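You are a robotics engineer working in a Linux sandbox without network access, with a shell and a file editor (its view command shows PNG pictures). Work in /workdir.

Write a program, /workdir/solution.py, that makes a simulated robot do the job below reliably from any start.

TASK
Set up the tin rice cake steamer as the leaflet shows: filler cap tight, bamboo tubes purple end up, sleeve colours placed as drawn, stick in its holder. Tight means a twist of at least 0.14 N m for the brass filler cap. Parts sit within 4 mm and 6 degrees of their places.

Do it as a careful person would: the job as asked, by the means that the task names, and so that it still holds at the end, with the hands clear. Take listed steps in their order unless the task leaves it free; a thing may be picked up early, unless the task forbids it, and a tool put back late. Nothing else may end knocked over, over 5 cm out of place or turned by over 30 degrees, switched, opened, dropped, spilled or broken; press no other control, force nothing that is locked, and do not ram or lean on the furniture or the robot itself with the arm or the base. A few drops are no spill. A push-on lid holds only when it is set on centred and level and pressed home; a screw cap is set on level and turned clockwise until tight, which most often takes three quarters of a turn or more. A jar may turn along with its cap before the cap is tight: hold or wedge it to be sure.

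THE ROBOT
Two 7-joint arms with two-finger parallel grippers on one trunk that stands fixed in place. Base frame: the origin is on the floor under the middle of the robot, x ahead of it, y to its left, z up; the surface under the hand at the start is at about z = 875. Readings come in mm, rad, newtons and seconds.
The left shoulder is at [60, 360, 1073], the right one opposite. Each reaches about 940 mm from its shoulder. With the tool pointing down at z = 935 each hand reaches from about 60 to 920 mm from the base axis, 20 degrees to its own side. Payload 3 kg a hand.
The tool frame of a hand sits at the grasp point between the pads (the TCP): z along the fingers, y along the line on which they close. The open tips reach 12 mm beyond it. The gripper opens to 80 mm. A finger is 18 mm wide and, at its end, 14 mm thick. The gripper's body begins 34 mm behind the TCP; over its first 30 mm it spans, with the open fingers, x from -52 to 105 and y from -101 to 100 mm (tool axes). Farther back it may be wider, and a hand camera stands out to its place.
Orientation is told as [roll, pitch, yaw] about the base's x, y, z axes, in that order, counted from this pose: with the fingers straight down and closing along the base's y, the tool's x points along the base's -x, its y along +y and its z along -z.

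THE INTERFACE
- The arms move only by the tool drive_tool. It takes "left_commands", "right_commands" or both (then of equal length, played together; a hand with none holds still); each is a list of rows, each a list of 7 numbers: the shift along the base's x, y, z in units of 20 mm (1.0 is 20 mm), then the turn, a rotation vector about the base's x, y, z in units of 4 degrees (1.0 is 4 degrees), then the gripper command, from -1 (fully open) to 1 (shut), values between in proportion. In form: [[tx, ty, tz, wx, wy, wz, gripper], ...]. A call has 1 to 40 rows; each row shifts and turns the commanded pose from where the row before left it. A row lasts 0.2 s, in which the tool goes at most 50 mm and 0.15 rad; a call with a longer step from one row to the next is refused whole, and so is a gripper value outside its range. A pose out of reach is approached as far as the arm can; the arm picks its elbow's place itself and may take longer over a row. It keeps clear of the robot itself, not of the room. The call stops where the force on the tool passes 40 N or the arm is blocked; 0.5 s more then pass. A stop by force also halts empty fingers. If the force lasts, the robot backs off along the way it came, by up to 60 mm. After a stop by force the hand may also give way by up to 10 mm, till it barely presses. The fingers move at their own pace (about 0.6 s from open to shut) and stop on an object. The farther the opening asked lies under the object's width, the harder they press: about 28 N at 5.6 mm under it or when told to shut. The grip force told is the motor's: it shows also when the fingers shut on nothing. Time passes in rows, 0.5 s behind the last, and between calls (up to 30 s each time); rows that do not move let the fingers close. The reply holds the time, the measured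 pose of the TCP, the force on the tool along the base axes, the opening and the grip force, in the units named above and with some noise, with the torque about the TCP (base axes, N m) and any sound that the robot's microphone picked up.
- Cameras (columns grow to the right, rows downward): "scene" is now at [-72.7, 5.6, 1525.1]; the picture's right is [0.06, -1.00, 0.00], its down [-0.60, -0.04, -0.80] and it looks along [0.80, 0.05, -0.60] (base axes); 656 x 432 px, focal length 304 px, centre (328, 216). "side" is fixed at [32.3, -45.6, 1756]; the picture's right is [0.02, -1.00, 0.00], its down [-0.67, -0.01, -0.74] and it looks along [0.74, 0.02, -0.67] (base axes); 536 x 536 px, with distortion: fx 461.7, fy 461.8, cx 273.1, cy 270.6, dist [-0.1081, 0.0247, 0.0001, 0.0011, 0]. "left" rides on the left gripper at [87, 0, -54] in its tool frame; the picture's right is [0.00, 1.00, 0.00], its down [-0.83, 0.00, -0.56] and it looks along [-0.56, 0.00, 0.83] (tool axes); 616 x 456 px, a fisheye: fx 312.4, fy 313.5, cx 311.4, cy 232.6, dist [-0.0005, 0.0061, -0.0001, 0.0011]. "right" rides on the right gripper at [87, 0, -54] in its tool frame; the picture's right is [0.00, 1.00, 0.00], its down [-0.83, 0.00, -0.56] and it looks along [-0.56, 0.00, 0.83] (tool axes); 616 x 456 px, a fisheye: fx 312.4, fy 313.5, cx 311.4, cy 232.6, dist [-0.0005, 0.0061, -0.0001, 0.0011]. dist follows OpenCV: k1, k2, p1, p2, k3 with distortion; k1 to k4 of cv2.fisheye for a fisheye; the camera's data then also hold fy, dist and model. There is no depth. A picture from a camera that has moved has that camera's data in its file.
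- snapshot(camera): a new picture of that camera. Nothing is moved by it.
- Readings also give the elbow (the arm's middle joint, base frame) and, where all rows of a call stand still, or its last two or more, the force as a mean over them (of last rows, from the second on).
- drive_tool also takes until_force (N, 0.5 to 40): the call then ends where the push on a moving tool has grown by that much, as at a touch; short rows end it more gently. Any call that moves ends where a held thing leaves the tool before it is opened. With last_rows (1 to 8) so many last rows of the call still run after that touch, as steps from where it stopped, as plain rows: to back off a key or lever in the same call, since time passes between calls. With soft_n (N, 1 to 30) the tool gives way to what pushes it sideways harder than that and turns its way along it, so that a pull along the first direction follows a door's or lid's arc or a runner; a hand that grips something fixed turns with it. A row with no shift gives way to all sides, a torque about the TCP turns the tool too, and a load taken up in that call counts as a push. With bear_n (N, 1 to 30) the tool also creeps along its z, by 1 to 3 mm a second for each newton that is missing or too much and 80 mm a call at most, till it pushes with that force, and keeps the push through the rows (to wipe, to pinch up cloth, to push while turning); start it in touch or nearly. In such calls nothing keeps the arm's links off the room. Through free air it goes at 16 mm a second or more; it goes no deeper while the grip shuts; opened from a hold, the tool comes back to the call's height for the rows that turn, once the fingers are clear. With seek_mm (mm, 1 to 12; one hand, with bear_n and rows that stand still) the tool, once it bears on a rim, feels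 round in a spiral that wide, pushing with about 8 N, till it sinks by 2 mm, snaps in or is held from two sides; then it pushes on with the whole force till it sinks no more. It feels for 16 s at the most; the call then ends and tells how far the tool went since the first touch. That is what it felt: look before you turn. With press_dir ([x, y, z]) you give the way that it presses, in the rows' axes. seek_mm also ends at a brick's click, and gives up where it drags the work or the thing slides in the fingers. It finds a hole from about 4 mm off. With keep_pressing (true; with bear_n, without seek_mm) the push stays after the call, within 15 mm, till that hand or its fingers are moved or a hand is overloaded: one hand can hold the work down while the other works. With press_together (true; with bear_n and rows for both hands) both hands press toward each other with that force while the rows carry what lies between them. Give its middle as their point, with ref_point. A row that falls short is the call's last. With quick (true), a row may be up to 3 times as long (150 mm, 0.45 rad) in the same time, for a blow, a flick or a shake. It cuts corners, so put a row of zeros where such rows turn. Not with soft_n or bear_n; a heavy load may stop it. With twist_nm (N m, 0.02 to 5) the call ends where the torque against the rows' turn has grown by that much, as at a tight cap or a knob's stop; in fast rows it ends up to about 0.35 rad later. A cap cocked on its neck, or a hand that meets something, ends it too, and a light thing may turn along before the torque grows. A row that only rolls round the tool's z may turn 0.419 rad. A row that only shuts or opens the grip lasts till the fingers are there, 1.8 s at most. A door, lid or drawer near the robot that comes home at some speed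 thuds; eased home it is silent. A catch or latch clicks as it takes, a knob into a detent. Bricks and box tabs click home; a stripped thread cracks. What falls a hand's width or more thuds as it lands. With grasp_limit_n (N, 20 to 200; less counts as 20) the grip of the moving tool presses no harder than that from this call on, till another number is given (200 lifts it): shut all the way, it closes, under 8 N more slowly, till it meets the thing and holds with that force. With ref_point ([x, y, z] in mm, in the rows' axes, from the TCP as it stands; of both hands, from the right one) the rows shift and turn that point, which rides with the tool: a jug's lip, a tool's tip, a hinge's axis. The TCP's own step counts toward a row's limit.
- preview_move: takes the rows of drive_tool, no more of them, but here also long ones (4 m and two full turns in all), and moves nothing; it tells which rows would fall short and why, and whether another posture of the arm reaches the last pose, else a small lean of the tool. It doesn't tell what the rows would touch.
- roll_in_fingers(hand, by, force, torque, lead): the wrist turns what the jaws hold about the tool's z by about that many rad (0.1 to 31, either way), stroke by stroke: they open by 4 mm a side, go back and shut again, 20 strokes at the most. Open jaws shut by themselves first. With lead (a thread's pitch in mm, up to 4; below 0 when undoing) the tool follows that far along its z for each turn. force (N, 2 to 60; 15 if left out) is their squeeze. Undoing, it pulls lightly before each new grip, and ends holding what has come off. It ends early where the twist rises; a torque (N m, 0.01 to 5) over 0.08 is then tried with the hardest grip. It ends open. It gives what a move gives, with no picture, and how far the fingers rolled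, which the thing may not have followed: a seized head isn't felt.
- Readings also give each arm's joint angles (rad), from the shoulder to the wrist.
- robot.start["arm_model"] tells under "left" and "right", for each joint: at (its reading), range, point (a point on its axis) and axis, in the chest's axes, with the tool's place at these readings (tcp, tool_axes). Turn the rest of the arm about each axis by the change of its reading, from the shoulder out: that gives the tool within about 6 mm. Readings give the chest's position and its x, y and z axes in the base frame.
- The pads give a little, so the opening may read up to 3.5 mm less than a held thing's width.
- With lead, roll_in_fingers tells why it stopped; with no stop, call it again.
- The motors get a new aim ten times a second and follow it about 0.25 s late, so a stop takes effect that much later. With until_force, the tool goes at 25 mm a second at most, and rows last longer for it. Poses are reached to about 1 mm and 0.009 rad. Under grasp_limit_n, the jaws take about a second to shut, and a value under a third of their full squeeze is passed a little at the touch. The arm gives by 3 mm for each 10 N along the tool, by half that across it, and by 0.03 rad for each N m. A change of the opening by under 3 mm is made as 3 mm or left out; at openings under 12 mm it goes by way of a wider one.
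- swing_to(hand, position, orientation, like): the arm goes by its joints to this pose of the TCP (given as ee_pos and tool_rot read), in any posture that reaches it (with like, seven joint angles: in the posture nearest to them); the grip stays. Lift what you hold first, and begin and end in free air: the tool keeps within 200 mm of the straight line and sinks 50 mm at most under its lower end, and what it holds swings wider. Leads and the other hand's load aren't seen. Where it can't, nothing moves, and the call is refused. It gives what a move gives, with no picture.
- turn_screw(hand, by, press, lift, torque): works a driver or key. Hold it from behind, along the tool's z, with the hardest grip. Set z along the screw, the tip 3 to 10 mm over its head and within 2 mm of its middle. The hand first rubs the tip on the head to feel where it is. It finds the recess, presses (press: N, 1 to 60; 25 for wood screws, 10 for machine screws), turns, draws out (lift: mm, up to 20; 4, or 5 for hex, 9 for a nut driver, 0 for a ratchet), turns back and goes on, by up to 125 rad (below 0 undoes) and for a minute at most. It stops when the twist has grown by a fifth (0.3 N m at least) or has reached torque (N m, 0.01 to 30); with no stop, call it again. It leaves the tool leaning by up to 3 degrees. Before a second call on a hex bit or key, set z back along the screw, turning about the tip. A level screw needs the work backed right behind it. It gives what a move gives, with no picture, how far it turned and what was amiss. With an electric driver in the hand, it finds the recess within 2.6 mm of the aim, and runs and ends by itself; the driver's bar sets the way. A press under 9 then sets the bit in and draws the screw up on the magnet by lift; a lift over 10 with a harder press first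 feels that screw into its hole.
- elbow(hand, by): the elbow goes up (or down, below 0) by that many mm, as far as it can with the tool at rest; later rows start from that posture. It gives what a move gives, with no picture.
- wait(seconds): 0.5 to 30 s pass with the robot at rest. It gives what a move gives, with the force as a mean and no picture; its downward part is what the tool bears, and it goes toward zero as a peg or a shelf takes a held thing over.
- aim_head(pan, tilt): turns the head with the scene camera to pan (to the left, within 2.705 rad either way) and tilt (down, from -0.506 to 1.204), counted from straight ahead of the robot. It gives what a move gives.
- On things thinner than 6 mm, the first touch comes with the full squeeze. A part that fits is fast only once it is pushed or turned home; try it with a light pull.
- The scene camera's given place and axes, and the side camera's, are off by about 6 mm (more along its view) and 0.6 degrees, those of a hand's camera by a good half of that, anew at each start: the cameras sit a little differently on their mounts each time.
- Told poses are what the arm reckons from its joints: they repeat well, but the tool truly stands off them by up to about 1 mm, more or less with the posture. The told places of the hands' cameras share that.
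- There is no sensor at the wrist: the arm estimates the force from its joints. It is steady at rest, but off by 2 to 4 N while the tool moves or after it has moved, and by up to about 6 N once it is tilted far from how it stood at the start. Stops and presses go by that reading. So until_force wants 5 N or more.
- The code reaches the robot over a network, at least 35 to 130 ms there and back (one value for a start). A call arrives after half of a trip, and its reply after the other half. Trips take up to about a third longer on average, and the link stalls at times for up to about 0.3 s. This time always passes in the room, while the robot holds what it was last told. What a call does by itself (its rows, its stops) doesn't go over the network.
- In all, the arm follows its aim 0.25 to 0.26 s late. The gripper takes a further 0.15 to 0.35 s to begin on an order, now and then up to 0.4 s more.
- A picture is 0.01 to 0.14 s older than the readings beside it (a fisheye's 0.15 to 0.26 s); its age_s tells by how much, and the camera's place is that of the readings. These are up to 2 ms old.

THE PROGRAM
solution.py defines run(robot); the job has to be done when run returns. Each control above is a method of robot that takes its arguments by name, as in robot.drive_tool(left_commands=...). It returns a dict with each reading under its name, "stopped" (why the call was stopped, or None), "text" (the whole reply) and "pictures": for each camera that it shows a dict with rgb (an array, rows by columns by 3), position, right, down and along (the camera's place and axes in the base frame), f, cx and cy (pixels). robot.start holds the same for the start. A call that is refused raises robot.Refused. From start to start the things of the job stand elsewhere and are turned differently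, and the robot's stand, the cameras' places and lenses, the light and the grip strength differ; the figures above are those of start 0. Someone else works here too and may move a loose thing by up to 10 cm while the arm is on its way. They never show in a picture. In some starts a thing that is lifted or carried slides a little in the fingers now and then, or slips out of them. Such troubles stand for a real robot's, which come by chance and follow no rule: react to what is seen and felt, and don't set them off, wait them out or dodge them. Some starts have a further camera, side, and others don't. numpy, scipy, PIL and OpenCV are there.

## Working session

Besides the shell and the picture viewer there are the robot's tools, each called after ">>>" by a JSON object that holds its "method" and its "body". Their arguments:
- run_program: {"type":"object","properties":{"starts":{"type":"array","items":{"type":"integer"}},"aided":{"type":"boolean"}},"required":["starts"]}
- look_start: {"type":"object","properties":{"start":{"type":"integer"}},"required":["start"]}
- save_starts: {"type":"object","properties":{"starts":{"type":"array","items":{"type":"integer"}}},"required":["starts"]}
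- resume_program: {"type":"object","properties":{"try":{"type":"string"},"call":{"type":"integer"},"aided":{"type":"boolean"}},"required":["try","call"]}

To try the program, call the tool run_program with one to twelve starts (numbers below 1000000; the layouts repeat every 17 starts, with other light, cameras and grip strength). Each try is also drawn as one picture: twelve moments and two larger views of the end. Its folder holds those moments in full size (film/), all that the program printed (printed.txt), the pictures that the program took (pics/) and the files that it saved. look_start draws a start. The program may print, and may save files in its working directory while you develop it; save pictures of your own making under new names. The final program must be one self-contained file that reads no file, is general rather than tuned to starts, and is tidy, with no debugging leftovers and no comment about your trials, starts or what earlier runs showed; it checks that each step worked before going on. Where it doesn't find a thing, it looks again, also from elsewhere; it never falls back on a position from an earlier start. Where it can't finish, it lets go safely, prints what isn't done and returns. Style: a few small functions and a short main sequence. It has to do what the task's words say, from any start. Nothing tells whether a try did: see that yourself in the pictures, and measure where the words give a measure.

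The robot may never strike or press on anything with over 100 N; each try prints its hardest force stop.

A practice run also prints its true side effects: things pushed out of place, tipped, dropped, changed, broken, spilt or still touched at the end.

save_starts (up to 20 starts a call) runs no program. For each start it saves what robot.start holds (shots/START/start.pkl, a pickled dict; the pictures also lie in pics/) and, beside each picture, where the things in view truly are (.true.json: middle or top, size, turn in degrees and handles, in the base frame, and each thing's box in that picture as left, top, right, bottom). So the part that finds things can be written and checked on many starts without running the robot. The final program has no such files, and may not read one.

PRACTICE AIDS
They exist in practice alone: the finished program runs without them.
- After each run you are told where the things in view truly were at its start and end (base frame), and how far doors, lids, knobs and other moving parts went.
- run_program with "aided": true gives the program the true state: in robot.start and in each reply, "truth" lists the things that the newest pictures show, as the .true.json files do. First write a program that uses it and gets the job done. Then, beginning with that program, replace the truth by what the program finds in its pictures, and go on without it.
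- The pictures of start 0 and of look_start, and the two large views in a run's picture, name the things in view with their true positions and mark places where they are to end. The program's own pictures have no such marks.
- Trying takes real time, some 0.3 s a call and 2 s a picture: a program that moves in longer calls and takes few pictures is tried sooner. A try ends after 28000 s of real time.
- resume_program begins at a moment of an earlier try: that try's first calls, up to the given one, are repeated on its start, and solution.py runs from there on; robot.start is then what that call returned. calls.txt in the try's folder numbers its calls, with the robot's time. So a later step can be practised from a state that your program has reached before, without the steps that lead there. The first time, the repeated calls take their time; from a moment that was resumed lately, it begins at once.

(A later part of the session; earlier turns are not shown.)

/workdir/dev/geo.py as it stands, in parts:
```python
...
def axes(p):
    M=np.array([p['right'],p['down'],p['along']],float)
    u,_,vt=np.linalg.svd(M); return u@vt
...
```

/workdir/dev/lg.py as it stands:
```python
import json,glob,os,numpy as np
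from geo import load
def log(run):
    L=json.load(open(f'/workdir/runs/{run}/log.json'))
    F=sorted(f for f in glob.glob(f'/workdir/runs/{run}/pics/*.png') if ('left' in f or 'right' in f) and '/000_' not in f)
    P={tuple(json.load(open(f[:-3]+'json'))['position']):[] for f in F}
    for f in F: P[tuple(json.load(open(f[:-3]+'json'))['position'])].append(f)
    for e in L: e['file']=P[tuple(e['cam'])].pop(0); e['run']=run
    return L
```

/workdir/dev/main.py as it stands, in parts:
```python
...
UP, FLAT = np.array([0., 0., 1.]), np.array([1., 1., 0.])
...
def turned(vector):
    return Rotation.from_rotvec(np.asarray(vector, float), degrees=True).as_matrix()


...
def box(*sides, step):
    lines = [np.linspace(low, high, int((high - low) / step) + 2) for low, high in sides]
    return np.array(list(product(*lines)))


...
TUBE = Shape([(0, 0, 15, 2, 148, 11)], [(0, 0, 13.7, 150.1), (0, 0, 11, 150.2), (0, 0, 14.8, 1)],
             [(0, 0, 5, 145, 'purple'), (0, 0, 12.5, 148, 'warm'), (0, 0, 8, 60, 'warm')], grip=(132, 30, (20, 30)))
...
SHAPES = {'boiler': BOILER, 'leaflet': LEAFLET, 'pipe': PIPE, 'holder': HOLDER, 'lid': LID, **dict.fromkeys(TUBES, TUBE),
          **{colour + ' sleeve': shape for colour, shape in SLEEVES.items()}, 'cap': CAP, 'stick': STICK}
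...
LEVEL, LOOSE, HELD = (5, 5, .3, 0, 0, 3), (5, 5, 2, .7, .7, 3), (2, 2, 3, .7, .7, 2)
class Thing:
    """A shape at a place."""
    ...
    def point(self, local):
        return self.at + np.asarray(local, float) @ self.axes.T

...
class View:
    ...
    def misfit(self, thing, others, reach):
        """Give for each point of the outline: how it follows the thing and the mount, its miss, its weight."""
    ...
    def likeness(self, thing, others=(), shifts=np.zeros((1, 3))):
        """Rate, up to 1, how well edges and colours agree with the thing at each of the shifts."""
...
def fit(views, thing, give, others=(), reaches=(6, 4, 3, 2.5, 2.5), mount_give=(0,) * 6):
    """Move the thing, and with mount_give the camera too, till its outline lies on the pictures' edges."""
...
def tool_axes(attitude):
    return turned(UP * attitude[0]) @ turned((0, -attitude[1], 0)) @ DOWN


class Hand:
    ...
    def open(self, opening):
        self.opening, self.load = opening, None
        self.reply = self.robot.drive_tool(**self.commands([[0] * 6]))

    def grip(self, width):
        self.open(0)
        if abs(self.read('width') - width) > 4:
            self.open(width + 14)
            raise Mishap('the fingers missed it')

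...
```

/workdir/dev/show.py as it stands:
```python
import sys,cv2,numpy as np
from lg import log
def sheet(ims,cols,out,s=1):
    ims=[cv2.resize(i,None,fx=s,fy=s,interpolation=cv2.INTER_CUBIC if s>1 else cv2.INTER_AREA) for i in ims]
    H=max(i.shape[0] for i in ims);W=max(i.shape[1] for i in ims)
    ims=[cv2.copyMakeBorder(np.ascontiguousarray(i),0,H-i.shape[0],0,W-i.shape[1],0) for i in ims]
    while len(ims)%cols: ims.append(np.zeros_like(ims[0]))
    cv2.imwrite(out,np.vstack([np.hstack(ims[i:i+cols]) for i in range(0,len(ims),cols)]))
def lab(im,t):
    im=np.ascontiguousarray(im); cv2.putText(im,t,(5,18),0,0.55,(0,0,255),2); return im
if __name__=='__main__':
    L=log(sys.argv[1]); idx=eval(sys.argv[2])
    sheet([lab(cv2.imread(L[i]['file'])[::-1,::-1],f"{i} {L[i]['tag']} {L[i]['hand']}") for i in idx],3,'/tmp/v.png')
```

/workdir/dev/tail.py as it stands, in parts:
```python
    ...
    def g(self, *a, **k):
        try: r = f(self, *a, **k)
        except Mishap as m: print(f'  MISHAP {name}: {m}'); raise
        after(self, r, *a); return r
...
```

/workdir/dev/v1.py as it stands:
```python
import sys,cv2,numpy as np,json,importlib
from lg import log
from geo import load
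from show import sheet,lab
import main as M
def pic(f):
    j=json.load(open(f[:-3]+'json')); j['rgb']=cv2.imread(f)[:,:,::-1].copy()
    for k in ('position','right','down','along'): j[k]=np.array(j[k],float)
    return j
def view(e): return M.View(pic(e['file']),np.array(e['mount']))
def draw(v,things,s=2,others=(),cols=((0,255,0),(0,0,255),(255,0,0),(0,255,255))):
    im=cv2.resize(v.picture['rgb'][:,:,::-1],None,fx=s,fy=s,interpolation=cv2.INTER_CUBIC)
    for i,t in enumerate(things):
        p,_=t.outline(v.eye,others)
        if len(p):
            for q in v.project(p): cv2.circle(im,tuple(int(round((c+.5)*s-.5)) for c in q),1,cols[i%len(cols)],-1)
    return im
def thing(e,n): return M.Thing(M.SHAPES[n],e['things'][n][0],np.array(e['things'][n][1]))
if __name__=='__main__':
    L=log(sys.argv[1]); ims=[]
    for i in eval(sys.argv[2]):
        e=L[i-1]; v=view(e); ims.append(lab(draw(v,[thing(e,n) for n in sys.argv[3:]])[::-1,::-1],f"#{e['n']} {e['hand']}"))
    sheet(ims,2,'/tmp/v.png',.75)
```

View /tmp/v.png

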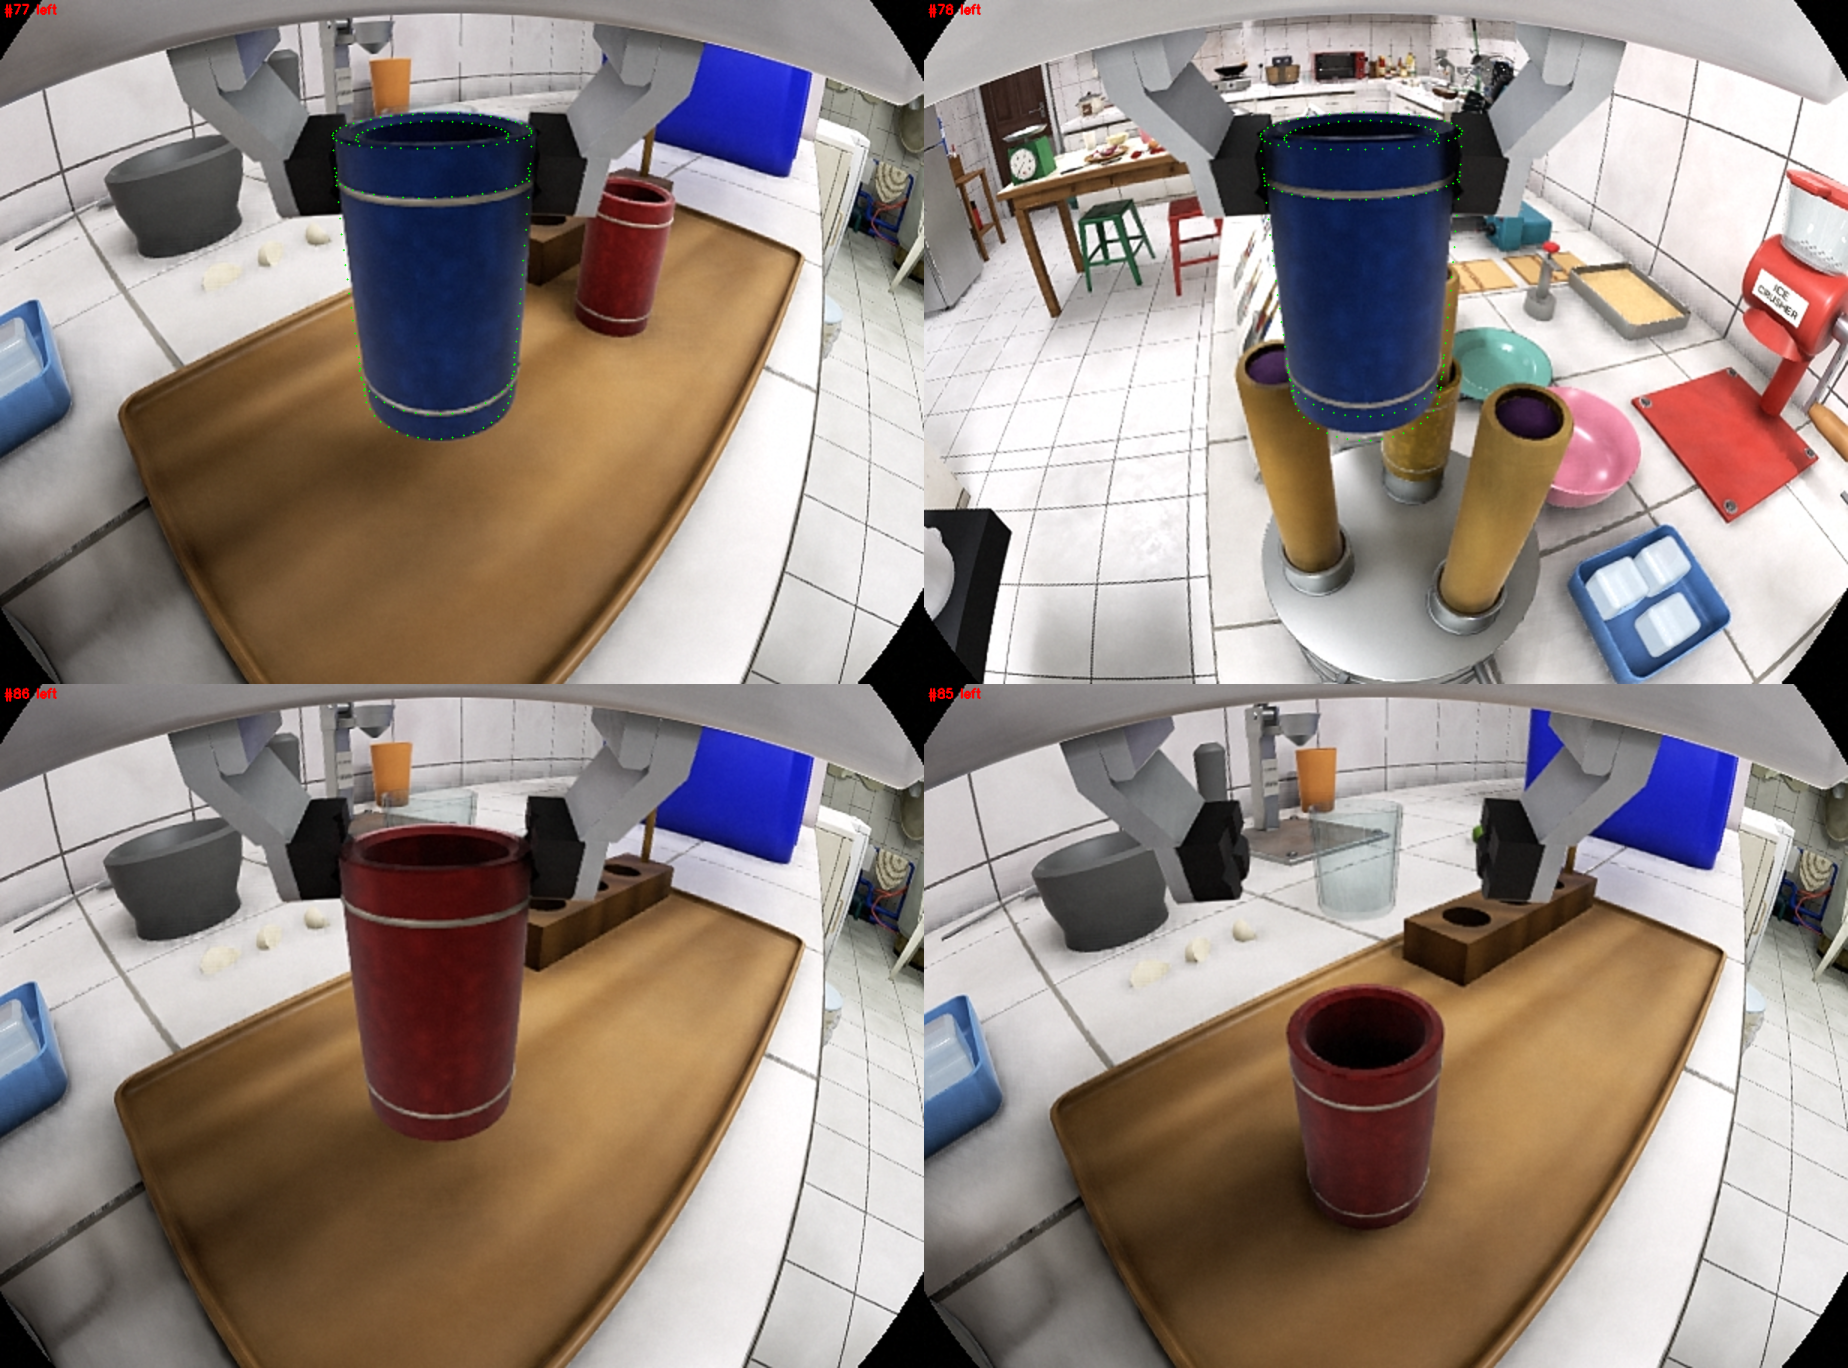

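```bash
cd /workdir; cat > dev/h1.py <<'E'
import sys,glob,time
from v1 import *
from main import *
np.set_printoptions(precision=1,suppress=True)
HALF={'lid':17,'cap':16,'tube':75,'sleeve':35,'stick':87.5}
def held(runs):
    for run in runs:
        L=log(run); lines=[l.split() for l in open(f'/workdir/runs/{run}/out.txt') if l.strip().startswith('LOAD')]
        for w in lines:
            e=L[int(w[2][1:])-1]; k=w[1]
            n=min((n for n in e['things'] if n.endswith(k)),key=lambda n:norm(thing(e,n).point(UP*SHAPES[n].grip[0])*[1,1,1]-e['tcp']))
            t=min((t for t in e['truth'] if k in t['name']),key=lambda t:norm(thing(e,n).point(UP*HALF[k])-t['centre']),default=None)
            if t: yield e,n,k,t
def old(v,th,axes):
    slides=np.arange(-32,8)[:,None]*th.axes[:,2]
    th.at=th.at+slides[v.likeness(th,shifts=slides).argmax()]
    fit([v],th,HELD,reaches=(8,6,4,3,2.5,2.5))
def new(v,th,axes,give=(3,3,3,.7,.7,2),reaches=(4,3,2.5,2.5),top=4):
    front=np.cross(axes[:,1],th.axes[:,2])
    sl=box((-8,8),(-30,8),step=1.1)@[front,th.axes[:,2]]
    sc=v.likeness(th,shifts=sl); c=[]
    for i in np.argsort(-sc)[:top]:
        t=Thing(th.shape,th.at+sl[i],th.axes); fit([v],t,give,reaches=reaches); c.append((v.likeness(t)[0],t))
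    t=max(c,key=lambda g:g[0])[1]; th.at,th.axes=t.at,t.axes
if __name__=='__main__':
    rng=np.random.default_rng(0); R={}
    for e,n,k,t in held(sys.argv[1:]):
        v=view(e); axes=tool_axes(e['att']); F=turned(UP*e['att'][0])
        for p in range(4):
            d=F@[rng.uniform(-5,5),0,rng.uniform(-3,10)]*(p>0)
            for name,f in (('old',old),('new',new),('new1',lambda *a:new(*a,top=1))):
                th=thing(e,n); th.at=th.at+d; f(v,th,axes); err=(th.point(UP*HALF[k])-t['centre'])@F
                R.setdefault((k,e['hand'],name),[]).append(err)
                if abs(err).max()>2.5 and name!='old': print(e['run'],e['n'],k,name,d@F,err)
    for key in sorted(R): a=np.array(R[key]); print(key,len(a),a.mean(0),a.std(0),abs(a).max(0))
E
time dev/py dev/h1.py 025_start2 025_start5
```

```text
025_start2 23 cap new [0. 0. 0.] [ 5.4  0.3 -2.5]
025_start2 23 cap new1 [0. 0. 0.] [ 5.6  0.3 -2.5]
025_start2 23 cap new [-2.  -0.   2.5] [ 5.3  0.3 -2.4]
025_start2 23 cap new1 [-2.  -0.   2.5] [ 5.5  0.3 -2.5]
025_start2 23 cap new [-4.7  0.  -1.4] [ 2.5 -0.3 -1.8]
025_start2 23 cap new [1.7 0.  5.4] [ 5.5  0.3 -2.5]
025_start2 23 cap new1 [1.7 0.  5.4] [ 5.7  0.3 -2.6]
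025_start2 48 tube new1 [0. 0. 0.] [ 6.1 -0.5  0.3]
025_start2 48 tube new1 [4.5 0.  3. ] [ 6.5 -0.4  0.3]
025_start2 57 tube new [0. 0. 0.] [ 6.9 -0.2 -0.1]
025_start2 57 tube new1 [0. 0. 0.] [ 7.  -0.2 -0.1]
025_start2 57 tube new [ 3.9 -0.   7.7] [ 6.9 -0.2 -0.1]
025_start2 57 tube new1 [ 3.9 -0.   7.7] [ 9.3  0.1 -0.2]
025_start2 57 tube new [-0.2 -0.   0. ] [ 6.9 -0.2 -0.1]
025_start2 57 tube new1 [-0.2 -0.   0. ] [ 6.9 -0.2 -0.1]
025_start2 57 tube new [3. 0. 9.] [ 6.9 -0.2 -0.1]
025_start2 57 tube new1 [3. 0. 9.] [ 6.9 -0.2 -0.1]
025_start2 58 tube new [0. 0. 0.] [ 6.5 -1.4  0. ]
025_start2 58 tube new1 [0. 0. 0.] [ 6.9 -1.4  0. ]
025_start2 58 tube new [-0.6 -0.   9.1] [ 6.6 -1.4  0. ]
025_start2 58 tube new1 [-0.6 -0.   9.1] [ 6.6 -1.4  0. ]
025_start2 58 tube new1 [-4.6  0.   6.5] [ 6.4 -1.3  0.1]
025_start2 58 tube new [ 1.1  0.  -2.6] [ 6.5 -1.3  0. ]
025_start2 58 tube new1 [ 1.1  0.  -2.6] [ 7.1 -1.5  0. ]
025_start5 23 cap new [0. 0. 0.] [ 6.7 -1.  -2.8]
025_start5 23 cap new1 [0. 0. 0.] [ 7.  -1.1 -2.8]
025_start5 23 cap new [4.1 0.  7. ] [ 7.3 -1.  -3. ]
025_start5 23 cap new1 [4.1 0.  7. ] [ 4.8 -1.3 -1.2]
025_start5 23 cap new [ 4.2 -0.  -1.3] [ 6.8 -1.  -2.9]
025_start5 23 cap new1 [ 4.2 -0.  -1.3] [ 7.7 -1.  -3.1]
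025_start5 23 cap new [-4.3 -0.  -2.1] [ 6.4 -1.  -2.7]
025_start5 23 cap new1 [-4.3 -0.  -2.1] [ 6.4 -1.  -2.7]
025_start5 39 tube new [0. 0. 0.] [ 5.9 -0.3  0.3]
025_start5 39 tube new1 [0. 0. 0.] [ 6.1 -0.2  0.4]
025_start5 39 tube new [-1.2  0.   1.2] [ 6.  -0.3  0.4]
025_start5 39 tube new1 [-1.2  0.   1.2] [ 6.1 -0.2  0.4]
025_start5 39 tube new [4.9 0.  7.2] [ 5.3 -0.4  0.2]
025_start5 39 tube new1 [4.9 0.  7.2] [ 5.6 -0.3  0.2]
025_start5 39 tube new [-0.1 -0.   2.5] [ 6.  -0.3  0.4]
025_start5 39 tube new1 [-0.1 -0.   2.5] [ 6.1 -0.2  0.4]
025_start5 40 tube new [0. 0. 0.] [ 6.2 -1.4  0.4]
025_start5 40 tube new1 [0. 0. 0.] [ 8.2 -1.7  0.4]
025_start5 40 tube new [ 2.1 -0.   7.3] [ 6.9 -1.5  0.4]
025_start5 40 tube new1 [ 2.1 -0.   7.3] [ 7.5 -1.6  0.4]
025_start5 40 tube new [ 3.  -0.   1.2] [ 6.2 -1.4  0.4]
025_start5 40 tube new1 [ 3.  -0.   1.2] [ 8.1 -1.7  0.4]
025_start5 40 tube new [ 3.   0.  -0.1] [ 6.7 -1.5  0.4]
025_start5 40 tube new1 [ 3.   0.  -0.1] [ 8.1 -1.7  0.4]
025_start5 44 tube new1 [0. 0. 0.] [3.4 0.3 0.1]
025_start5 44 tube new1 [-0.9 -0.  -3. ] [3.9 0.4 0.1]
025_start5 44 tube new1 [ 2.4 -0.   8.1] [4.6 0.5 0.1]
025_start5 48 tube new1 [0. 0. 0.] [ 5.5 -1.3 -0.1]
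025_start5 48 tube new1 [ 3.2 -0.   9.8] [ 5.5 -1.2 -0.1]
025_start5 48 tube new1 [3.4 0.  2.5] [ 5.5 -1.3 -0.1]
025_start5 48 tube new1 [ 4.8 -0.   9.7] [ 5.5 -1.3 -0.1]
025_start5 53 tube new [0. 0. 0.] [ 4.4 -0.1  0.5]
025_start5 53 tube new1 [0. 0. 0.] [6.6 0.2 0.4]
025_start5 53 tube new [-1.1 -0.  -2. ] [ 4.5 -0.1  0.5]
025_start5 53 tube new1 [-1.1 -0.  -2. ] [ 4.7 -0.1  0.5]
025_start5 53 tube new [-0.2 -0.   2.6] [ 4.7 -0.1  0.5]
025_start5 53 tube new1 [-0.2 -0.   2.6] [ 5.1 -0.   0.5]
025_start5 53 tube new [-0.8 -0.   4.6] [ 4.3 -0.1  0.5]
025_start5 53 tube new1 [-0.8 -0.   4.6] [ 4.8 -0.1  0.5]
025_start5 57 tube new1 [0. 0. 0.] [6.2 0.6 0.3]
025_start5 57 tube new1 [ 1.8 -0.   7.7] [4.9 0.3 0.3]
025_start5 57 tube new1 [4.  0.  4.6] [6.1 0.5 0.3]
025_start5 95 stick new1 [ 3.4 -0.   6.8] [ 8.6  0.4 -2.1]
('cap', 'left', 'new') 16 [ 0.4  0.1 -0.6] [0.9 0.2 0.8] [2.  0.3 2.2]
('cap', 'left', 'new1') 16 [-0.2  0.2 -0.1] [0.4 0.1 0.2] [0.6 0.3 0.3]
('cap', 'left', 'old') 16 [-0.3  0.1 -0.1] [0.5 0.2 0.3] [1.3 0.3 0.7]
('cap', 'right', 'new') 8 [ 5.7 -0.4 -2.6] [1.4 0.6 0.3] [7.3 1.  3. ]
('cap', 'right', 'new1') 8 [ 5.6 -0.5 -2.3] [1.6 0.7 0.7] [7.7 1.3 3.1]
('cap', 'right', 'old') 8 [-1.2 -0.4  0.5] [1.6 0.6 0.8] [5.2 1.4 1.4]
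('lid', 'left', 'new') 16 [-0.1 -0.2  0.3] [0.6 0.2 0.3] [1.  0.6 0.9]
('lid', 'left', 'new1') 16 [-0.4 -0.2  0.4] [0.4 0.2 0.4] [1.  0.5 1.1]
('lid', 'left', 'old') 16 [-0.8 -0.1  0.7] [1.1 0.3 0.6] [4.  0.5 1.8]
('sleeve', 'left', 'new') 48 [-0.1 -0.6  0.2] [0.7 0.3 0.2] [1.6 1.  0.5]
('sleeve', 'left', 'new1') 48 [ 0.1 -0.6  0.1] [1.  0.4 0.2] [2.3 1.1 0.5]
('sleeve', 'left', 'old') 48 [-0.2 -0.6  0.3] [1.3 0.3 0.6] [3.8 1.  2.4]
('sleeve', 'right', 'new') 24 [0.2 0.  0.4] [0.7 0.6 0.3] [1.  0.8 0.9]
('sleeve', 'right', 'new1') 24 [0.2 0.  0.3] [0.7 0.6 0.3] [1.  0.8 0.9]
('sleeve', 'right', 'old') 24 [0.2 0.  0.3] [0.8 0.6 0.3] [1.1 0.8 0.9]
('stick', 'right', 'new') 16 [ 0.  -0.2  0.7] [0.7 0.6 0.3] [1.1 1.2 1.2]
('stick', 'right', 'new1') 16 [ 0.9 -0.1  0.4] [2.1 0.6 0.7] [8.6 1.2 2.1]
('stick', 'right', 'old') 16 [ 1.3 -0.2  0.5] [1.3 0.6 0.2] [3.7 1.3 0.8]
('tube', 'left', 'new') 48 [ 2.4 -0.8  0.2] [2.7 0.4 0.3] [6.9 1.5 0.5]
('tube', 'left', 'new1') 48 [ 3.7 -0.8  0.1] [3.1 0.6 0.3] [9.3 1.7 0.5]
('tube', 'left', 'old') 48 [ 0.6 -0.9  0.2] [0.4 0.2 0.2] [1.5 1.2 0.6]
('tube', 'right', 'new') 24 [1.5 0.1 0.7] [1.6 0.5 0.3] [4.7 0.8 1.1]
('tube', 'right', 'new1') 24 [2.1 0.2 0.6] [1.9 0.5 0.3] [6.6 0.8 1.1]
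('tube', 'right', 'old') 24 [ 0.5 -0.1  0.7] [1.1 0.6 0.3] [2.1 1.  1.1]
real	0m18.530s
user	0m18.541s
sys	0m0.212s
```

```bash
cd /workdir; dev/py - <<'E'
from h1 import *
ims=[]
for e,n,k,t in held(['025_start2','025_start5']):
    if (e['run'][-1],e['n']) in (('2',23),('2',57),('2',58),('5',23),('5',53),('5',28)):
        v=view(e); a=thing(e,n); b=thing(e,n); old(v,a,tool_axes(e['att'])); new(v,b,tool_axes(e['att']))
        print(e['n'],v.likeness(a),v.likeness(b))
        ims.append(lab(draw(v,[a,b],3)[::-1,::-1][100:1000,600:1250],f"{e['run']} {e['n']}"))
sheet(ims,3,'/tmp/v.png',.9)
E
```

```text
23 [0.1] [0.4]
57 [0.7] [0.7]
58 [0.7] [0.7]
23 [0.1] [0.5]
28 [0.4] [0.5]
53 [0.8] [0.7]
```

View /tmp/v.png

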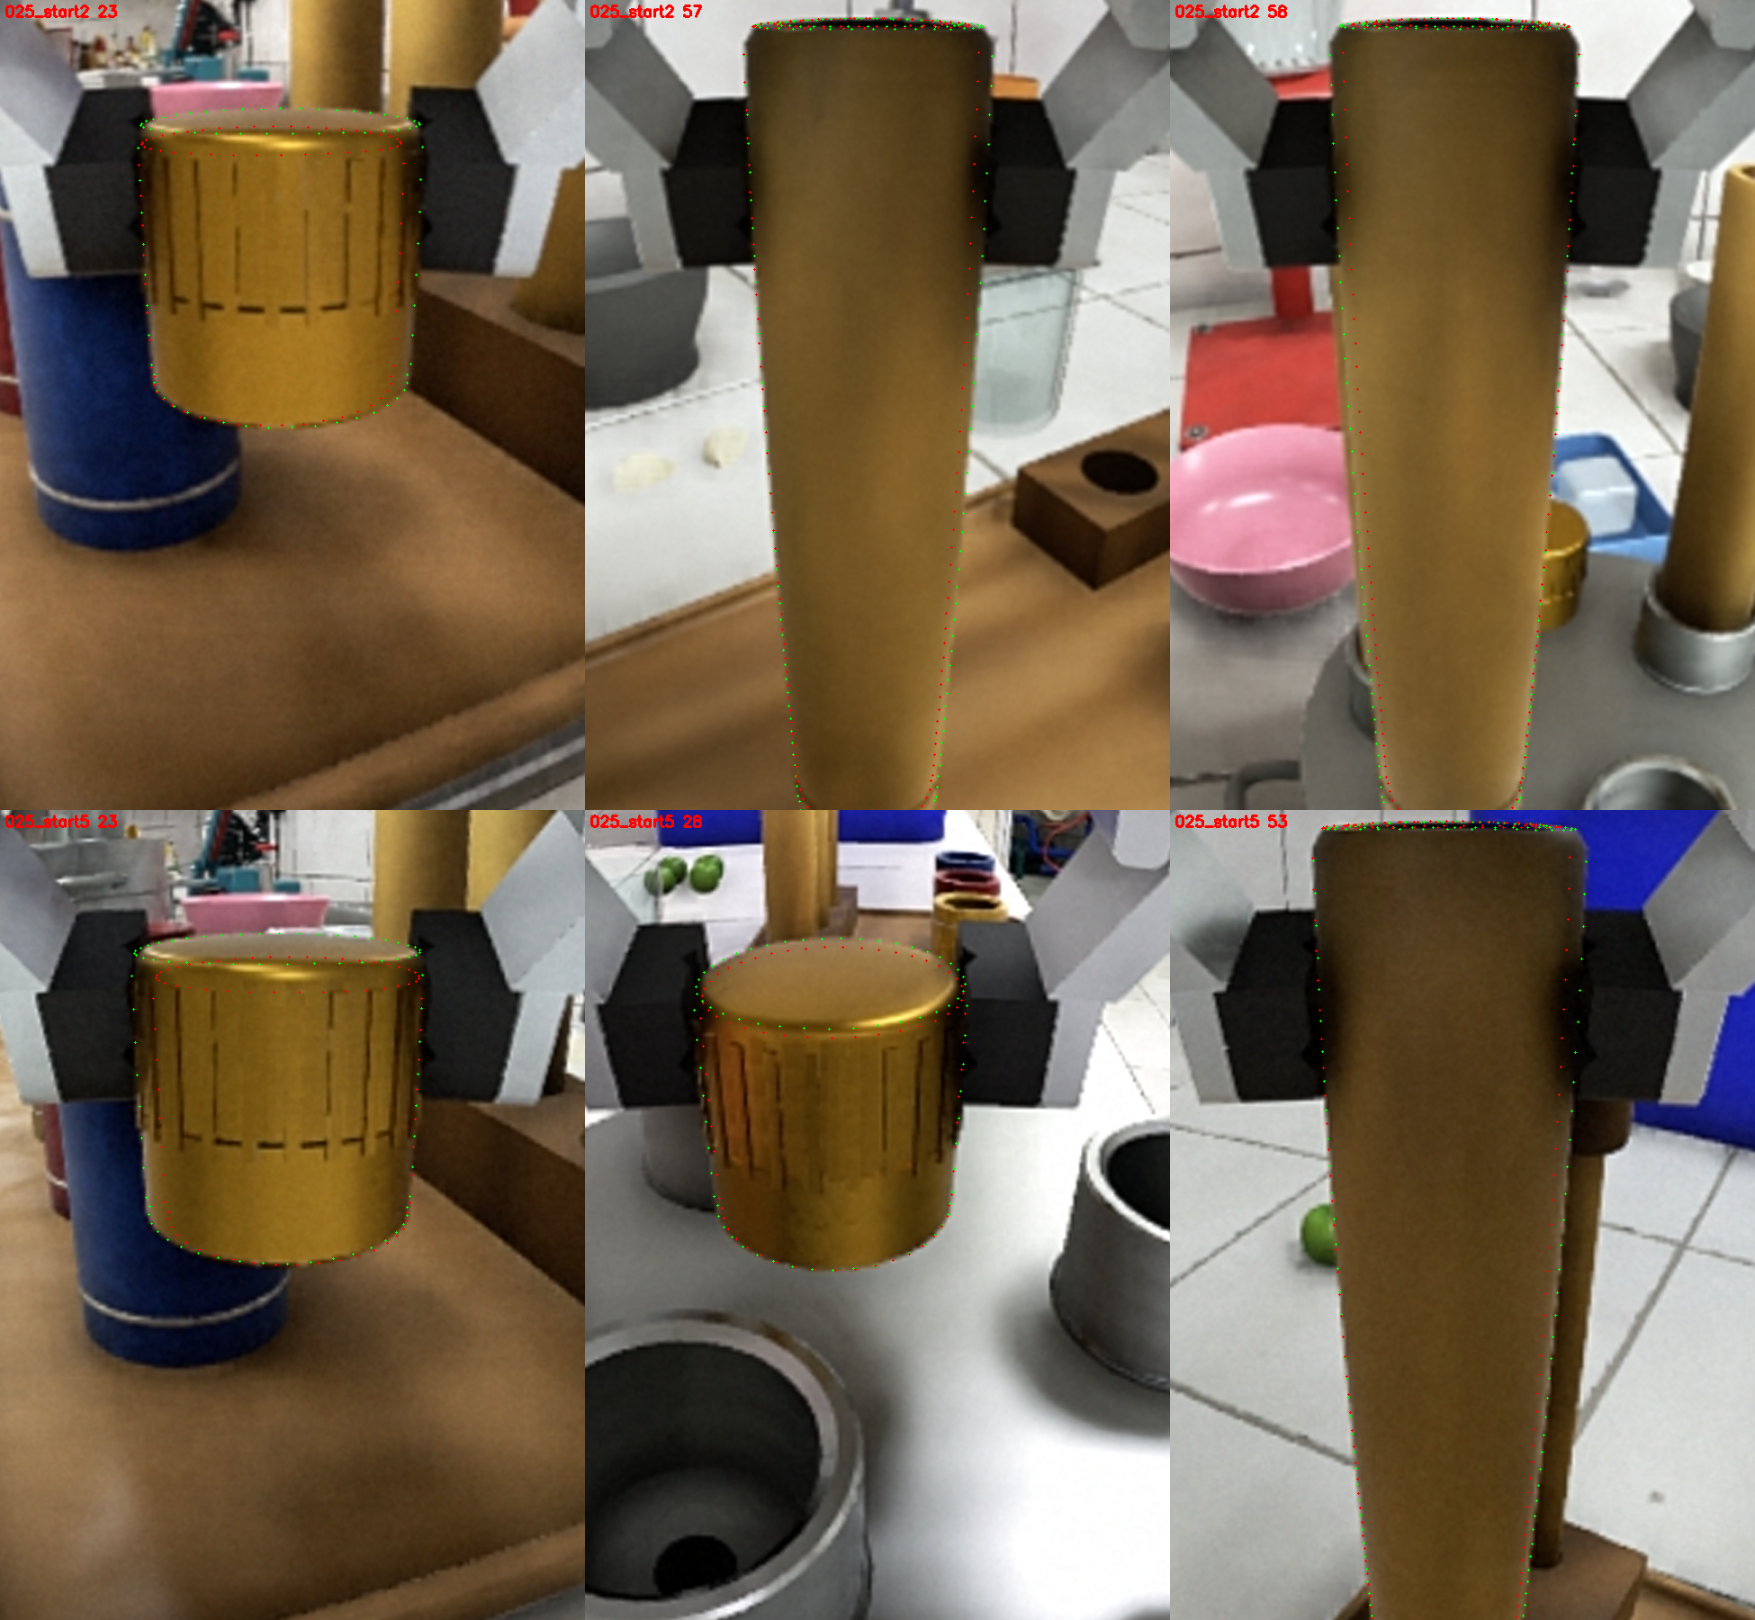

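```bash
cd /workdir; cat > dev/h2.py <<'E'
from h1 import *
def new(v,th,axes,give=(3,3,3,.7,.7,2),reaches=(5,4,3,2.5,2.5),top=4,w=6,pen=0):
    bare=replace(th.shape,paint=())
    front=np.cross(axes[:,1],th.axes[:,2])
    b=box((-w,w),(-30,8),step=1.1); sl=b@[front,th.axes[:,2]]
    sc=v.likeness(Thing(bare,th.at,th.axes),shifts=sl)-pen*abs(b[:,0]); c=[]
    for i in np.argsort(-sc)[:top]:
        t=Thing(bare,th.at+sl[i],th.axes); fit([v],t,give,reaches=reaches); c.append((v.likeness(t)[0],t))
    t=max(c,key=lambda g:g[0])[1]; th.at,th.axes=t.at,t.axes
if __name__=='__main__':
    rng=np.random.default_rng(0); R={}
    for e,n,k,t in held(sys.argv[1:]):
        v=view(e); axes=tool_axes(e['att']); F=turned(UP*e['att'][0])
        for p in range(5):
            d=F@[rng.uniform(-5,5),0,rng.uniform(-3,10)]*(p>0)
            for name,f in (('old',old),('new',new),('new1',lambda *a:new(*a,top=1)),('new1p',lambda *a:new(*a,top=1,pen=.005,reaches=(8,6,4,3,2.5,2.5)))):
                th=thing(e,n); th.at=th.at+d; f(v,th,axes); err=(th.point(UP*HALF[k])-t['centre'])@F
                R.setdefault((k,e['hand'],name),[]).append(err)
                if abs(err).max()>2.5 and name!='old': print(e['run'],e['n'],k,name,d@F,err)
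    for key in sorted(R): a=np.array(R[key]); print(key,len(a),a.mean(0),a.std(0),abs(a).max(0))
E
time dev/py dev/h2.py 025_start2 025_start5
```

```text
025_start2 23 cap new1 [1.2 0.  2. ] [ 5.4  0.3 -2.5]
025_start2 48 tube new1 [3.9 0.  7.7] [ 6.4 -0.4  0.3]
025_start2 49 tube new1 [3. 0. 9.] [ 1.2 -0.9  5.7]
025_start2 49 tube new1p [3. 0. 9.] [ 1.1 -0.9  5.7]
025_start2 49 tube new1 [-0.6 -0.   9.1] [ 1.1 -0.9  5.7]
025_start2 49 tube new1p [-0.6 -0.   9.1] [ 1.1 -0.9  5.7]
025_start2 57 tube new1 [0. 0. 0.] [ 6.9 -0.2 -0.1]
025_start2 57 tube new1p [0. 0. 0.] [ 6.9 -0.2 -0.1]
025_start2 57 tube new [4.7 0.  4.3] [ 6.9 -0.2 -0.1]
025_start2 57 tube new1 [4.7 0.  4.3] [ 7.  -0.2 -0.1]
025_start2 57 tube new1p [4.7 0.  4.3] [ 6.8 -0.2 -0.1]
025_start2 57 tube new [ 3.9  0.  -0.1] [ 6.9 -0.2 -0.1]
025_start2 57 tube new1 [ 3.9  0.  -0.1] [ 6.9 -0.2 -0.1]
025_start2 57 tube new1p [ 3.9  0.  -0.1] [ 6.9 -0.2 -0.1]
025_start2 58 tube new [0. 0. 0.] [ 2.4 -0.7  6.1]
025_start2 58 tube new1 [0. 0. 0.] [ 7.  -1.5  0. ]
025_start2 58 tube new1p [0. 0. 0.] [ 2.2 -0.7  6.1]
025_start2 58 tube new [ 3.1 -0.   4.3] [ 2.3 -0.7  6.1]
025_start2 58 tube new1 [ 3.1 -0.   4.3] [ 6.8 -1.4  0. ]
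025_start2 58 tube new1p [ 3.1 -0.   4.3] [ 6.8 -1.4  0. ]
025_start2 58 tube new [-2.1 -0.   2.4] [ 2.2 -0.7  6.1]
025_start2 58 tube new1 [-2.1 -0.   2.4] [ 2.4 -0.7  6.1]
025_start2 58 tube new1p [-2.1 -0.   2.4] [ 2.2 -0.7  6.1]
025_start2 58 tube new [3.2 0.  5.1] [ 3.1 -0.8  5.3]
025_start2 58 tube new1 [3.2 0.  5.1] [ 6.9 -1.4  0. ]
025_start2 58 tube new1p [3.2 0.  5.1] [ 6.8 -1.4  0. ]
025_start2 58 tube new [4.6 0.  1.8] [ 3.7 -1.   5.2]
025_start2 58 tube new1 [4.6 0.  1.8] [ 7.  -1.5  0. ]
025_start2 58 tube new1p [4.6 0.  1.8] [ 6.9 -1.4  0. ]
025_start5 39 tube new1 [0. 0. 0.] [ 6.1 -0.2  0.4]
025_start5 39 tube new [2.5 0.  2.7] [ 6.1 -0.2  0.3]
025_start5 39 tube new1 [2.5 0.  2.7] [ 6.1 -0.2  0.3]
025_start5 39 tube new1 [ 0.9 -0.  -1.3] [ 6.1 -0.2  0.3]
025_start5 39 tube new [2.3 0.  0.6] [ 6.1 -0.2  0.3]
025_start5 39 tube new1 [2.3 0.  0.6] [ 6.1 -0.2  0.3]
025_start5 40 tube new1 [0. 0. 0.] [ 6.4 -1.5  0.4]
025_start5 40 tube new1p [0. 0. 0.] [-0.6 -0.9  4.2]
025_start5 40 tube new1 [2.  0.  1.3] [ 7.  -1.6  0.4]
025_start5 40 tube new1 [-3.2  0.   5.8] [-0.6 -0.9  4.2]
025_start5 40 tube new1p [-3.2  0.   5.8] [-0.7 -0.9  4.2]
025_start5 40 tube new1p [-1.4  0.   1.3] [-0.6 -0.9  4.2]
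025_start5 44 tube new1 [ 2.9 -0.   4.2] [5.4 0.6 0.1]
025_start5 48 tube new [2.2 0.  5.4] [ 4.2 -1.  -0.1]
025_start5 49 tube new [0. 0. 0.] [ 1.2 -0.6  5.3]
025_start5 49 tube new [ 0.9 -0.   6.1] [ 1.2 -0.6  5.3]
025_start5 49 tube new [-3.6 -0.   1.1] [ 1.2 -0.6  5.3]
025_start5 49 tube new [ 2.2 -0.   8.7] [ 1.2 -0.6  5.3]
025_start5 49 tube new [-1.6 -0.   0.1] [ 1.2 -0.6  5.3]
025_start5 53 tube new1 [0. 0. 0.] [ 3.8 -0.2  0.5]
025_start5 53 tube new1 [-0.2 -0.   0.3] [ 3.  -0.3  0.5]
025_start5 53 tube new1 [ 0.8  0.  -0.5] [ 4.7 -0.1  0.5]
025_start5 53 tube new [ 4.8  0.  -1.6] [ 4.6 -0.1  0.5]
025_start5 53 tube new1 [ 4.8  0.  -1.6] [ 4.9 -0.1  0.5]
025_start5 57 tube new [ 1.4 -0.   6.4] [6.4 0.6 0.3]
025_start5 57 tube new1 [ 1.4 -0.   6.4] [3.8 0.1 0.4]
025_start5 57 tube new1 [ 0.2 -0.   2.5] [6.4 0.6 0.3]
025_start5 58 tube new [0. 0. 0.] [-0.2 -1.1  3.9]
025_start5 58 tube new1 [0. 0. 0.] [-0.  -1.1  4.6]
025_start5 58 tube new [ 4.5 -0.  -0.9] [-0.4 -1.1  3.9]
025_start5 58 tube new [ 3.5 -0.   7.7] [-0.1 -1.1  3.9]
025_start5 58 tube new [-1.1  0.   3.1] [-0.1 -1.1  4.6]
025_start5 58 tube new1 [-1.1  0.   3.1] [ 0.  -1.1  4.6]
025_start5 58 tube new1p [-1.1  0.   3.1] [ 0.  -1.1  4.6]
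025_start5 58 tube new [ 3.2 -0.   5.8] [-0.  -1.1  3.9]
('cap', 'left', 'new') 20 [-0.1  0.2 -0.2] [0.4 0.2 0.2] [0.6 0.3 0.3]
('cap', 'left', 'new1') 20 [-0.3  0.2 -0.1] [0.4 0.2 0.2] [0.7 0.3 0.3]
('cap', 'left', 'new1p') 20 [-0.2  0.1 -0.1] [0.4 0.2 0.2] [0.7 0.3 0.3]
('cap', 'left', 'old') 20 [-0.7  0.2  0.2] [0.9 0.2 0.7] [3.2 0.6 2.3]
('cap', 'right', 'new') 10 [ 0.  -0.2  0.3] [0.6 0.4 0.8] [0.9 0.8 1.1]
('cap', 'right', 'new1') 10 [ 0.9 -0.   0. ] [1.8 0.3 1.2] [5.4 0.5 2.5]
('cap', 'right', 'new1p') 10 [-0.6 -0.3  0.7] [0.2 0.5 0.3] [1.  0.8 1.1]
('cap', 'right', 'old') 10 [ 0.1 -0.3  0.4] [1.4 0.4 0.7] [3.3 0.8 1.2]
('lid', 'left', 'new') 20 [-0.2 -0.1  0.3] [0.4 0.2 0.4] [1.  0.6 0.9]
('lid', 'left', 'new1') 20 [-0.4 -0.2  0.4] [0.4 0.2 0.4] [1.  0.4 1.1]
('lid', 'left', 'new1p') 20 [-0.5 -0.1  0.5] [0.3 0.2 0.4] [1.  0.4 1.2]
('lid', 'left', 'old') 20 [-0.2 -0.1  0.5] [1.3 0.3 0.5] [4.  1.3 1.1]
('sleeve', 'left', 'new') 60 [-0.1 -0.6  0.2] [0.7 0.3 0.2] [1.5 1.  0.5]
('sleeve', 'left', 'new1') 60 [-0.1 -0.6  0.1] [0.9 0.3 0.2] [2.3 1.1 0.5]
('sleeve', 'left', 'new1p') 60 [-0.1 -0.6  0.2] [0.8 0.3 0.2] [1.6 1.1 0.5]
('sleeve', 'left', 'old') 60 [-0.2 -0.6  0.2] [1.2 0.4 0.7] [3.7 1.5 2.7]
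('sleeve', 'right', 'new') 30 [0.2 0.  0.3] [0.7 0.6 0.3] [1.  0.8 0.9]
('sleeve', 'right', 'new1') 30 [0.2 0.  0.3] [0.7 0.6 0.3] [1.  0.8 0.9]
('sleeve', 'right', 'new1p') 30 [0.2 0.  0.3] [0.7 0.6 0.3] [1.  0.8 0.9]
('sleeve', 'right', 'old') 30 [ 0.2 -0.   0.4] [1.  0.6 0.6] [3.4 0.9 2. ]
('stick', 'right', 'new') 20 [ 0.1 -0.2  0.7] [0.8 0.6 0.4] [1.3 1.2 1.7]
('stick', 'right', 'new1') 20 [ 0.3 -0.1  0.5] [0.8 0.6 0.2] [1.4 1.2 0.8]
('stick', 'right', 'new1p') 20 [ 0.3 -0.1  0.5] [0.7 0.6 0.2] [1.3 1.2 0.8]
('stick', 'right', 'old') 20 [ 1.  -0.2  0.5] [1.1 0.6 0.2] [3.  1.2 0.9]
('tube', 'left', 'new') 60 [ 1.3 -0.8  1.5] [1.8 0.3 2.1] [6.9 1.2 6.1]
('tube', 'left', 'new1') 60 [ 2.2 -0.8  0.7] [2.6 0.4 1.5] [7.  1.6 6.1]
('tube', 'left', 'new1p') 60 [ 1.2 -0.9  0.9] [1.9 0.3 1.7] [6.9 1.4 6.1]
('tube', 'left', 'old') 60 [ 0.7 -0.9  0.2] [0.9 0.2 0.2] [6.7 1.4 0.5]
('tube', 'right', 'new') 30 [ 0.7 -0.1  0.7] [1.3 0.6 0.3] [4.6 1.  1.1]
('tube', 'right', 'new1') 30 [1.4 0.1 0.7] [1.7 0.5 0.3] [5.4 1.  1.1]
('tube', 'right', 'new1p') 30 [ 0.5 -0.1  0.7] [1.1 0.6 0.3] [2.1 1.  1.1]
('tube', 'right', 'old') 30 [ 0.5 -0.1  0.7] [1.1 0.6 0.3] [2.3 1.  1.1]
real	0m27.885s
user	0m27.866s
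sys	0m0.260s
```

```bash
cd /workdir; cat > dev/h3.py <<'E'
from h1 import *
def new(v,th,axes,give=(3,3,3,.7,.7,2),reaches=(8,6,4,3,2.5,2.5),xs=(-4,0,4),mode=0):
    front=np.cross(axes[:,1],th.axes[:,2]); c=[]
    slides=np.arange(-32,8)[:,None]*th.axes[:,2]
    sh=replace(th.shape,paint=th.shape.paint if th.shape is TUBE else ())
    for x in xs:
        t=Thing(sh,th.at+x*front,th.axes); t.at+=slides[v.likeness(t,shifts=slides).argmax()]
        fit([v],t,give,reaches=reaches)
        m=v.misfit(t,(),3 if mode==0 else 6); c.append(((m[:,13]/(1+m[:,12]**2)).mean(),t))
    t=max(c,key=lambda g:g[0])[1]; th.at,th.axes=t.at,t.axes
if __name__=='__main__':
    rng=np.random.default_rng(0); R={}
    for e,n,k,t in held(sys.argv[1:]):
        v=view(e); axes=tool_axes(e['att']); F=turned(UP*e['att'][0])
        for p in range(5):
            d=F@[rng.uniform(-5,5),0,rng.uniform(-3,10)]*(p>0)
            for name,f in (('old',old),('new',new),('new6',lambda *a:new(*a,mode=1)),('one',lambda *a:new(*a,xs=(0,),reaches=(10,8,8,6,6,4,3,2.5)))):
                th=thing(e,n); th.at=th.at+d; f(v,th,axes); err=(th.point(UP*HALF[k])-t['centre'])@F
                R.setdefault((k,e['hand'],name),[]).append(err)
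                if abs(err).max()>2.5 and name!='old': print(e['run'],e['n'],k,name,d@F,err)
    for key in sorted(R): a=np.array(R[key]); print(key,len(a),a.mean(0),a.std(0),abs(a).max(0))
E
time dev/py dev/h3.py 025_start2 025_start5
```

```text
025_start2 28 cap one [-4.2  0.   7.8] [-2.7  0.5  2. ]
025_start2 67 sleeve one [-2.3 -0.   8.2] [-2.2 -0.1 13.5]
025_start2 76 sleeve one [-4.9 -0.   7. ] [-5.5 -0.5  5.2]
025_start5 78 sleeve one [0. 0. 0.] [-3.6 -1.   2.3]
025_start5 78 sleeve one [0.3 0.  7.9] [-3.6 -1.   2.3]
025_start5 78 sleeve one [-0.1 -0.   3.2] [-3.7 -1.   2.3]
025_start5 78 sleeve new [-2.4  0.  -1. ] [-3.6 -1.   2.3]
025_start5 78 sleeve new6 [-2.4  0.  -1. ] [-3.6 -1.   2.3]
025_start5 78 sleeve one [-2.4  0.  -1. ] [-7.6 -1.4  6.9]
025_start5 82 sleeve one [4.4 0.  2. ] [-0.2  0.4  4.6]
025_start5 82 sleeve one [-3.4  0.   8.4] [-1.7  0.5  3.1]
('cap', 'left', 'new') 20 [-0.4  0.1 -0. ] [0.4 0.2 0.2] [1.1 0.3 0.3]
('cap', 'left', 'new6') 20 [-0.3  0.1 -0.1] [0.5 0.2 0.2] [1.1 0.3 0.4]
('cap', 'left', 'old') 20 [-0.7  0.2  0.2] [0.9 0.2 0.7] [3.2 0.6 2.3]
('cap', 'left', 'one') 20 [-0.6  0.1  0.2] [0.6 0.2 0.5] [2.7 0.5 2. ]
('cap', 'right', 'new') 10 [-0.8 -0.3  0.8] [0.3 0.5 0.3] [1.3 0.8 1.1]
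('cap', 'right', 'new6') 10 [-0.7 -0.3  0.7] [0.4 0.5 0.3] [1.3 0.8 1.1]
('cap', 'right', 'old') 10 [ 0.1 -0.3  0.4] [1.4 0.4 0.7] [3.3 0.8 1.2]
('cap', 'right', 'one') 10 [-0.7 -0.3  0.7] [0.3 0.5 0.3] [1.2 0.8 1.2]
('lid', 'left', 'new') 20 [-0.5 -0.1  0.5] [0.4 0.2 0.4] [1.  0.4 1.1]
('lid', 'left', 'new6') 20 [-0.4 -0.1  0.5] [0.4 0.2 0.4] [1.  0.5 1.1]
('lid', 'left', 'old') 20 [-0.2 -0.1  0.5] [1.3 0.3 0.5] [4.  1.3 1.1]
('lid', 'left', 'one') 20 [-0.6 -0.1  0.8] [0.5 0.3 0.5] [2.2 0.7 1.4]
('sleeve', 'left', 'new') 60 [-0.2 -0.6  0.2] [0.8 0.3 0.4] [3.6 1.1 2.3]
('sleeve', 'left', 'new6') 60 [-0.2 -0.6  0.2] [0.9 0.3 0.4] [3.6 1.1 2.3]
('sleeve', 'left', 'old') 60 [-0.2 -0.6  0.2] [1.2 0.4 0.7] [3.7 1.5 2.7]
('sleeve', 'left', 'one') 60 [-0.4 -0.6  0.7] [1.6 0.3 2. ] [ 7.6  1.4 13.5]
('sleeve', 'right', 'new') 30 [0.2 0.  0.3] [0.7 0.6 0.3] [1.  0.8 0.9]
('sleeve', 'right', 'new6') 30 [0.2 0.  0.3] [0.7 0.6 0.3] [1.1 0.8 0.9]
('sleeve', 'right', 'old') 30 [ 0.2 -0.   0.4] [1.  0.6 0.6] [3.4 0.9 2. ]
('sleeve', 'right', 'one') 30 [0.1 0.  0.6] [0.8 0.6 0.9] [1.9 0.8 4.6]
('stick', 'right', 'new') 20 [ 0.3 -0.1  0.5] [0.7 0.6 0.2] [1.3 1.2 0.8]
('stick', 'right', 'new6') 20 [ 0.3 -0.1  0.5] [0.7 0.6 0.2] [1.3 1.2 0.8]
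('stick', 'right', 'old') 20 [ 1.  -0.2  0.5] [1.1 0.6 0.2] [3.  1.2 0.9]
('stick', 'right', 'one') 20 [ 0.5 -0.2  0.5] [0.7 0.6 0.2] [1.7 1.2 0.9]
('tube', 'left', 'new') 60 [ 0.6 -0.9  0.2] [0.3 0.2 0.2] [1.2 1.2 0.5]
('tube', 'left', 'new6') 60 [ 0.6 -0.9  0.2] [0.3 0.2 0.2] [1.1 1.2 0.6]
('tube', 'left', 'old') 60 [ 0.7 -0.9  0.2] [0.9 0.2 0.2] [6.7 1.4 0.5]
('tube', 'left', 'one') 60 [ 0.6 -0.9  0.3] [0.3 0.2 0.2] [1.3 1.2 0.5]
('tube', 'right', 'new') 30 [ 0.5 -0.1  0.7] [1.1 0.6 0.3] [2.1 1.  1.1]
('tube', 'right', 'new6') 30 [ 0.5 -0.1  0.7] [1.1 0.6 0.3] [2.1 1.  1.1]
('tube', 'right', 'old') 30 [ 0.5 -0.1  0.7] [1.1 0.6 0.3] [2.3 1.  1.1]
('tube', 'right', 'one') 30 [ 0.5 -0.1  0.7] [1.1 0.6 0.3] [2.2 1.  1.1]
real	0m34.438s
user	0m34.435s
sys	0m0.224s
```

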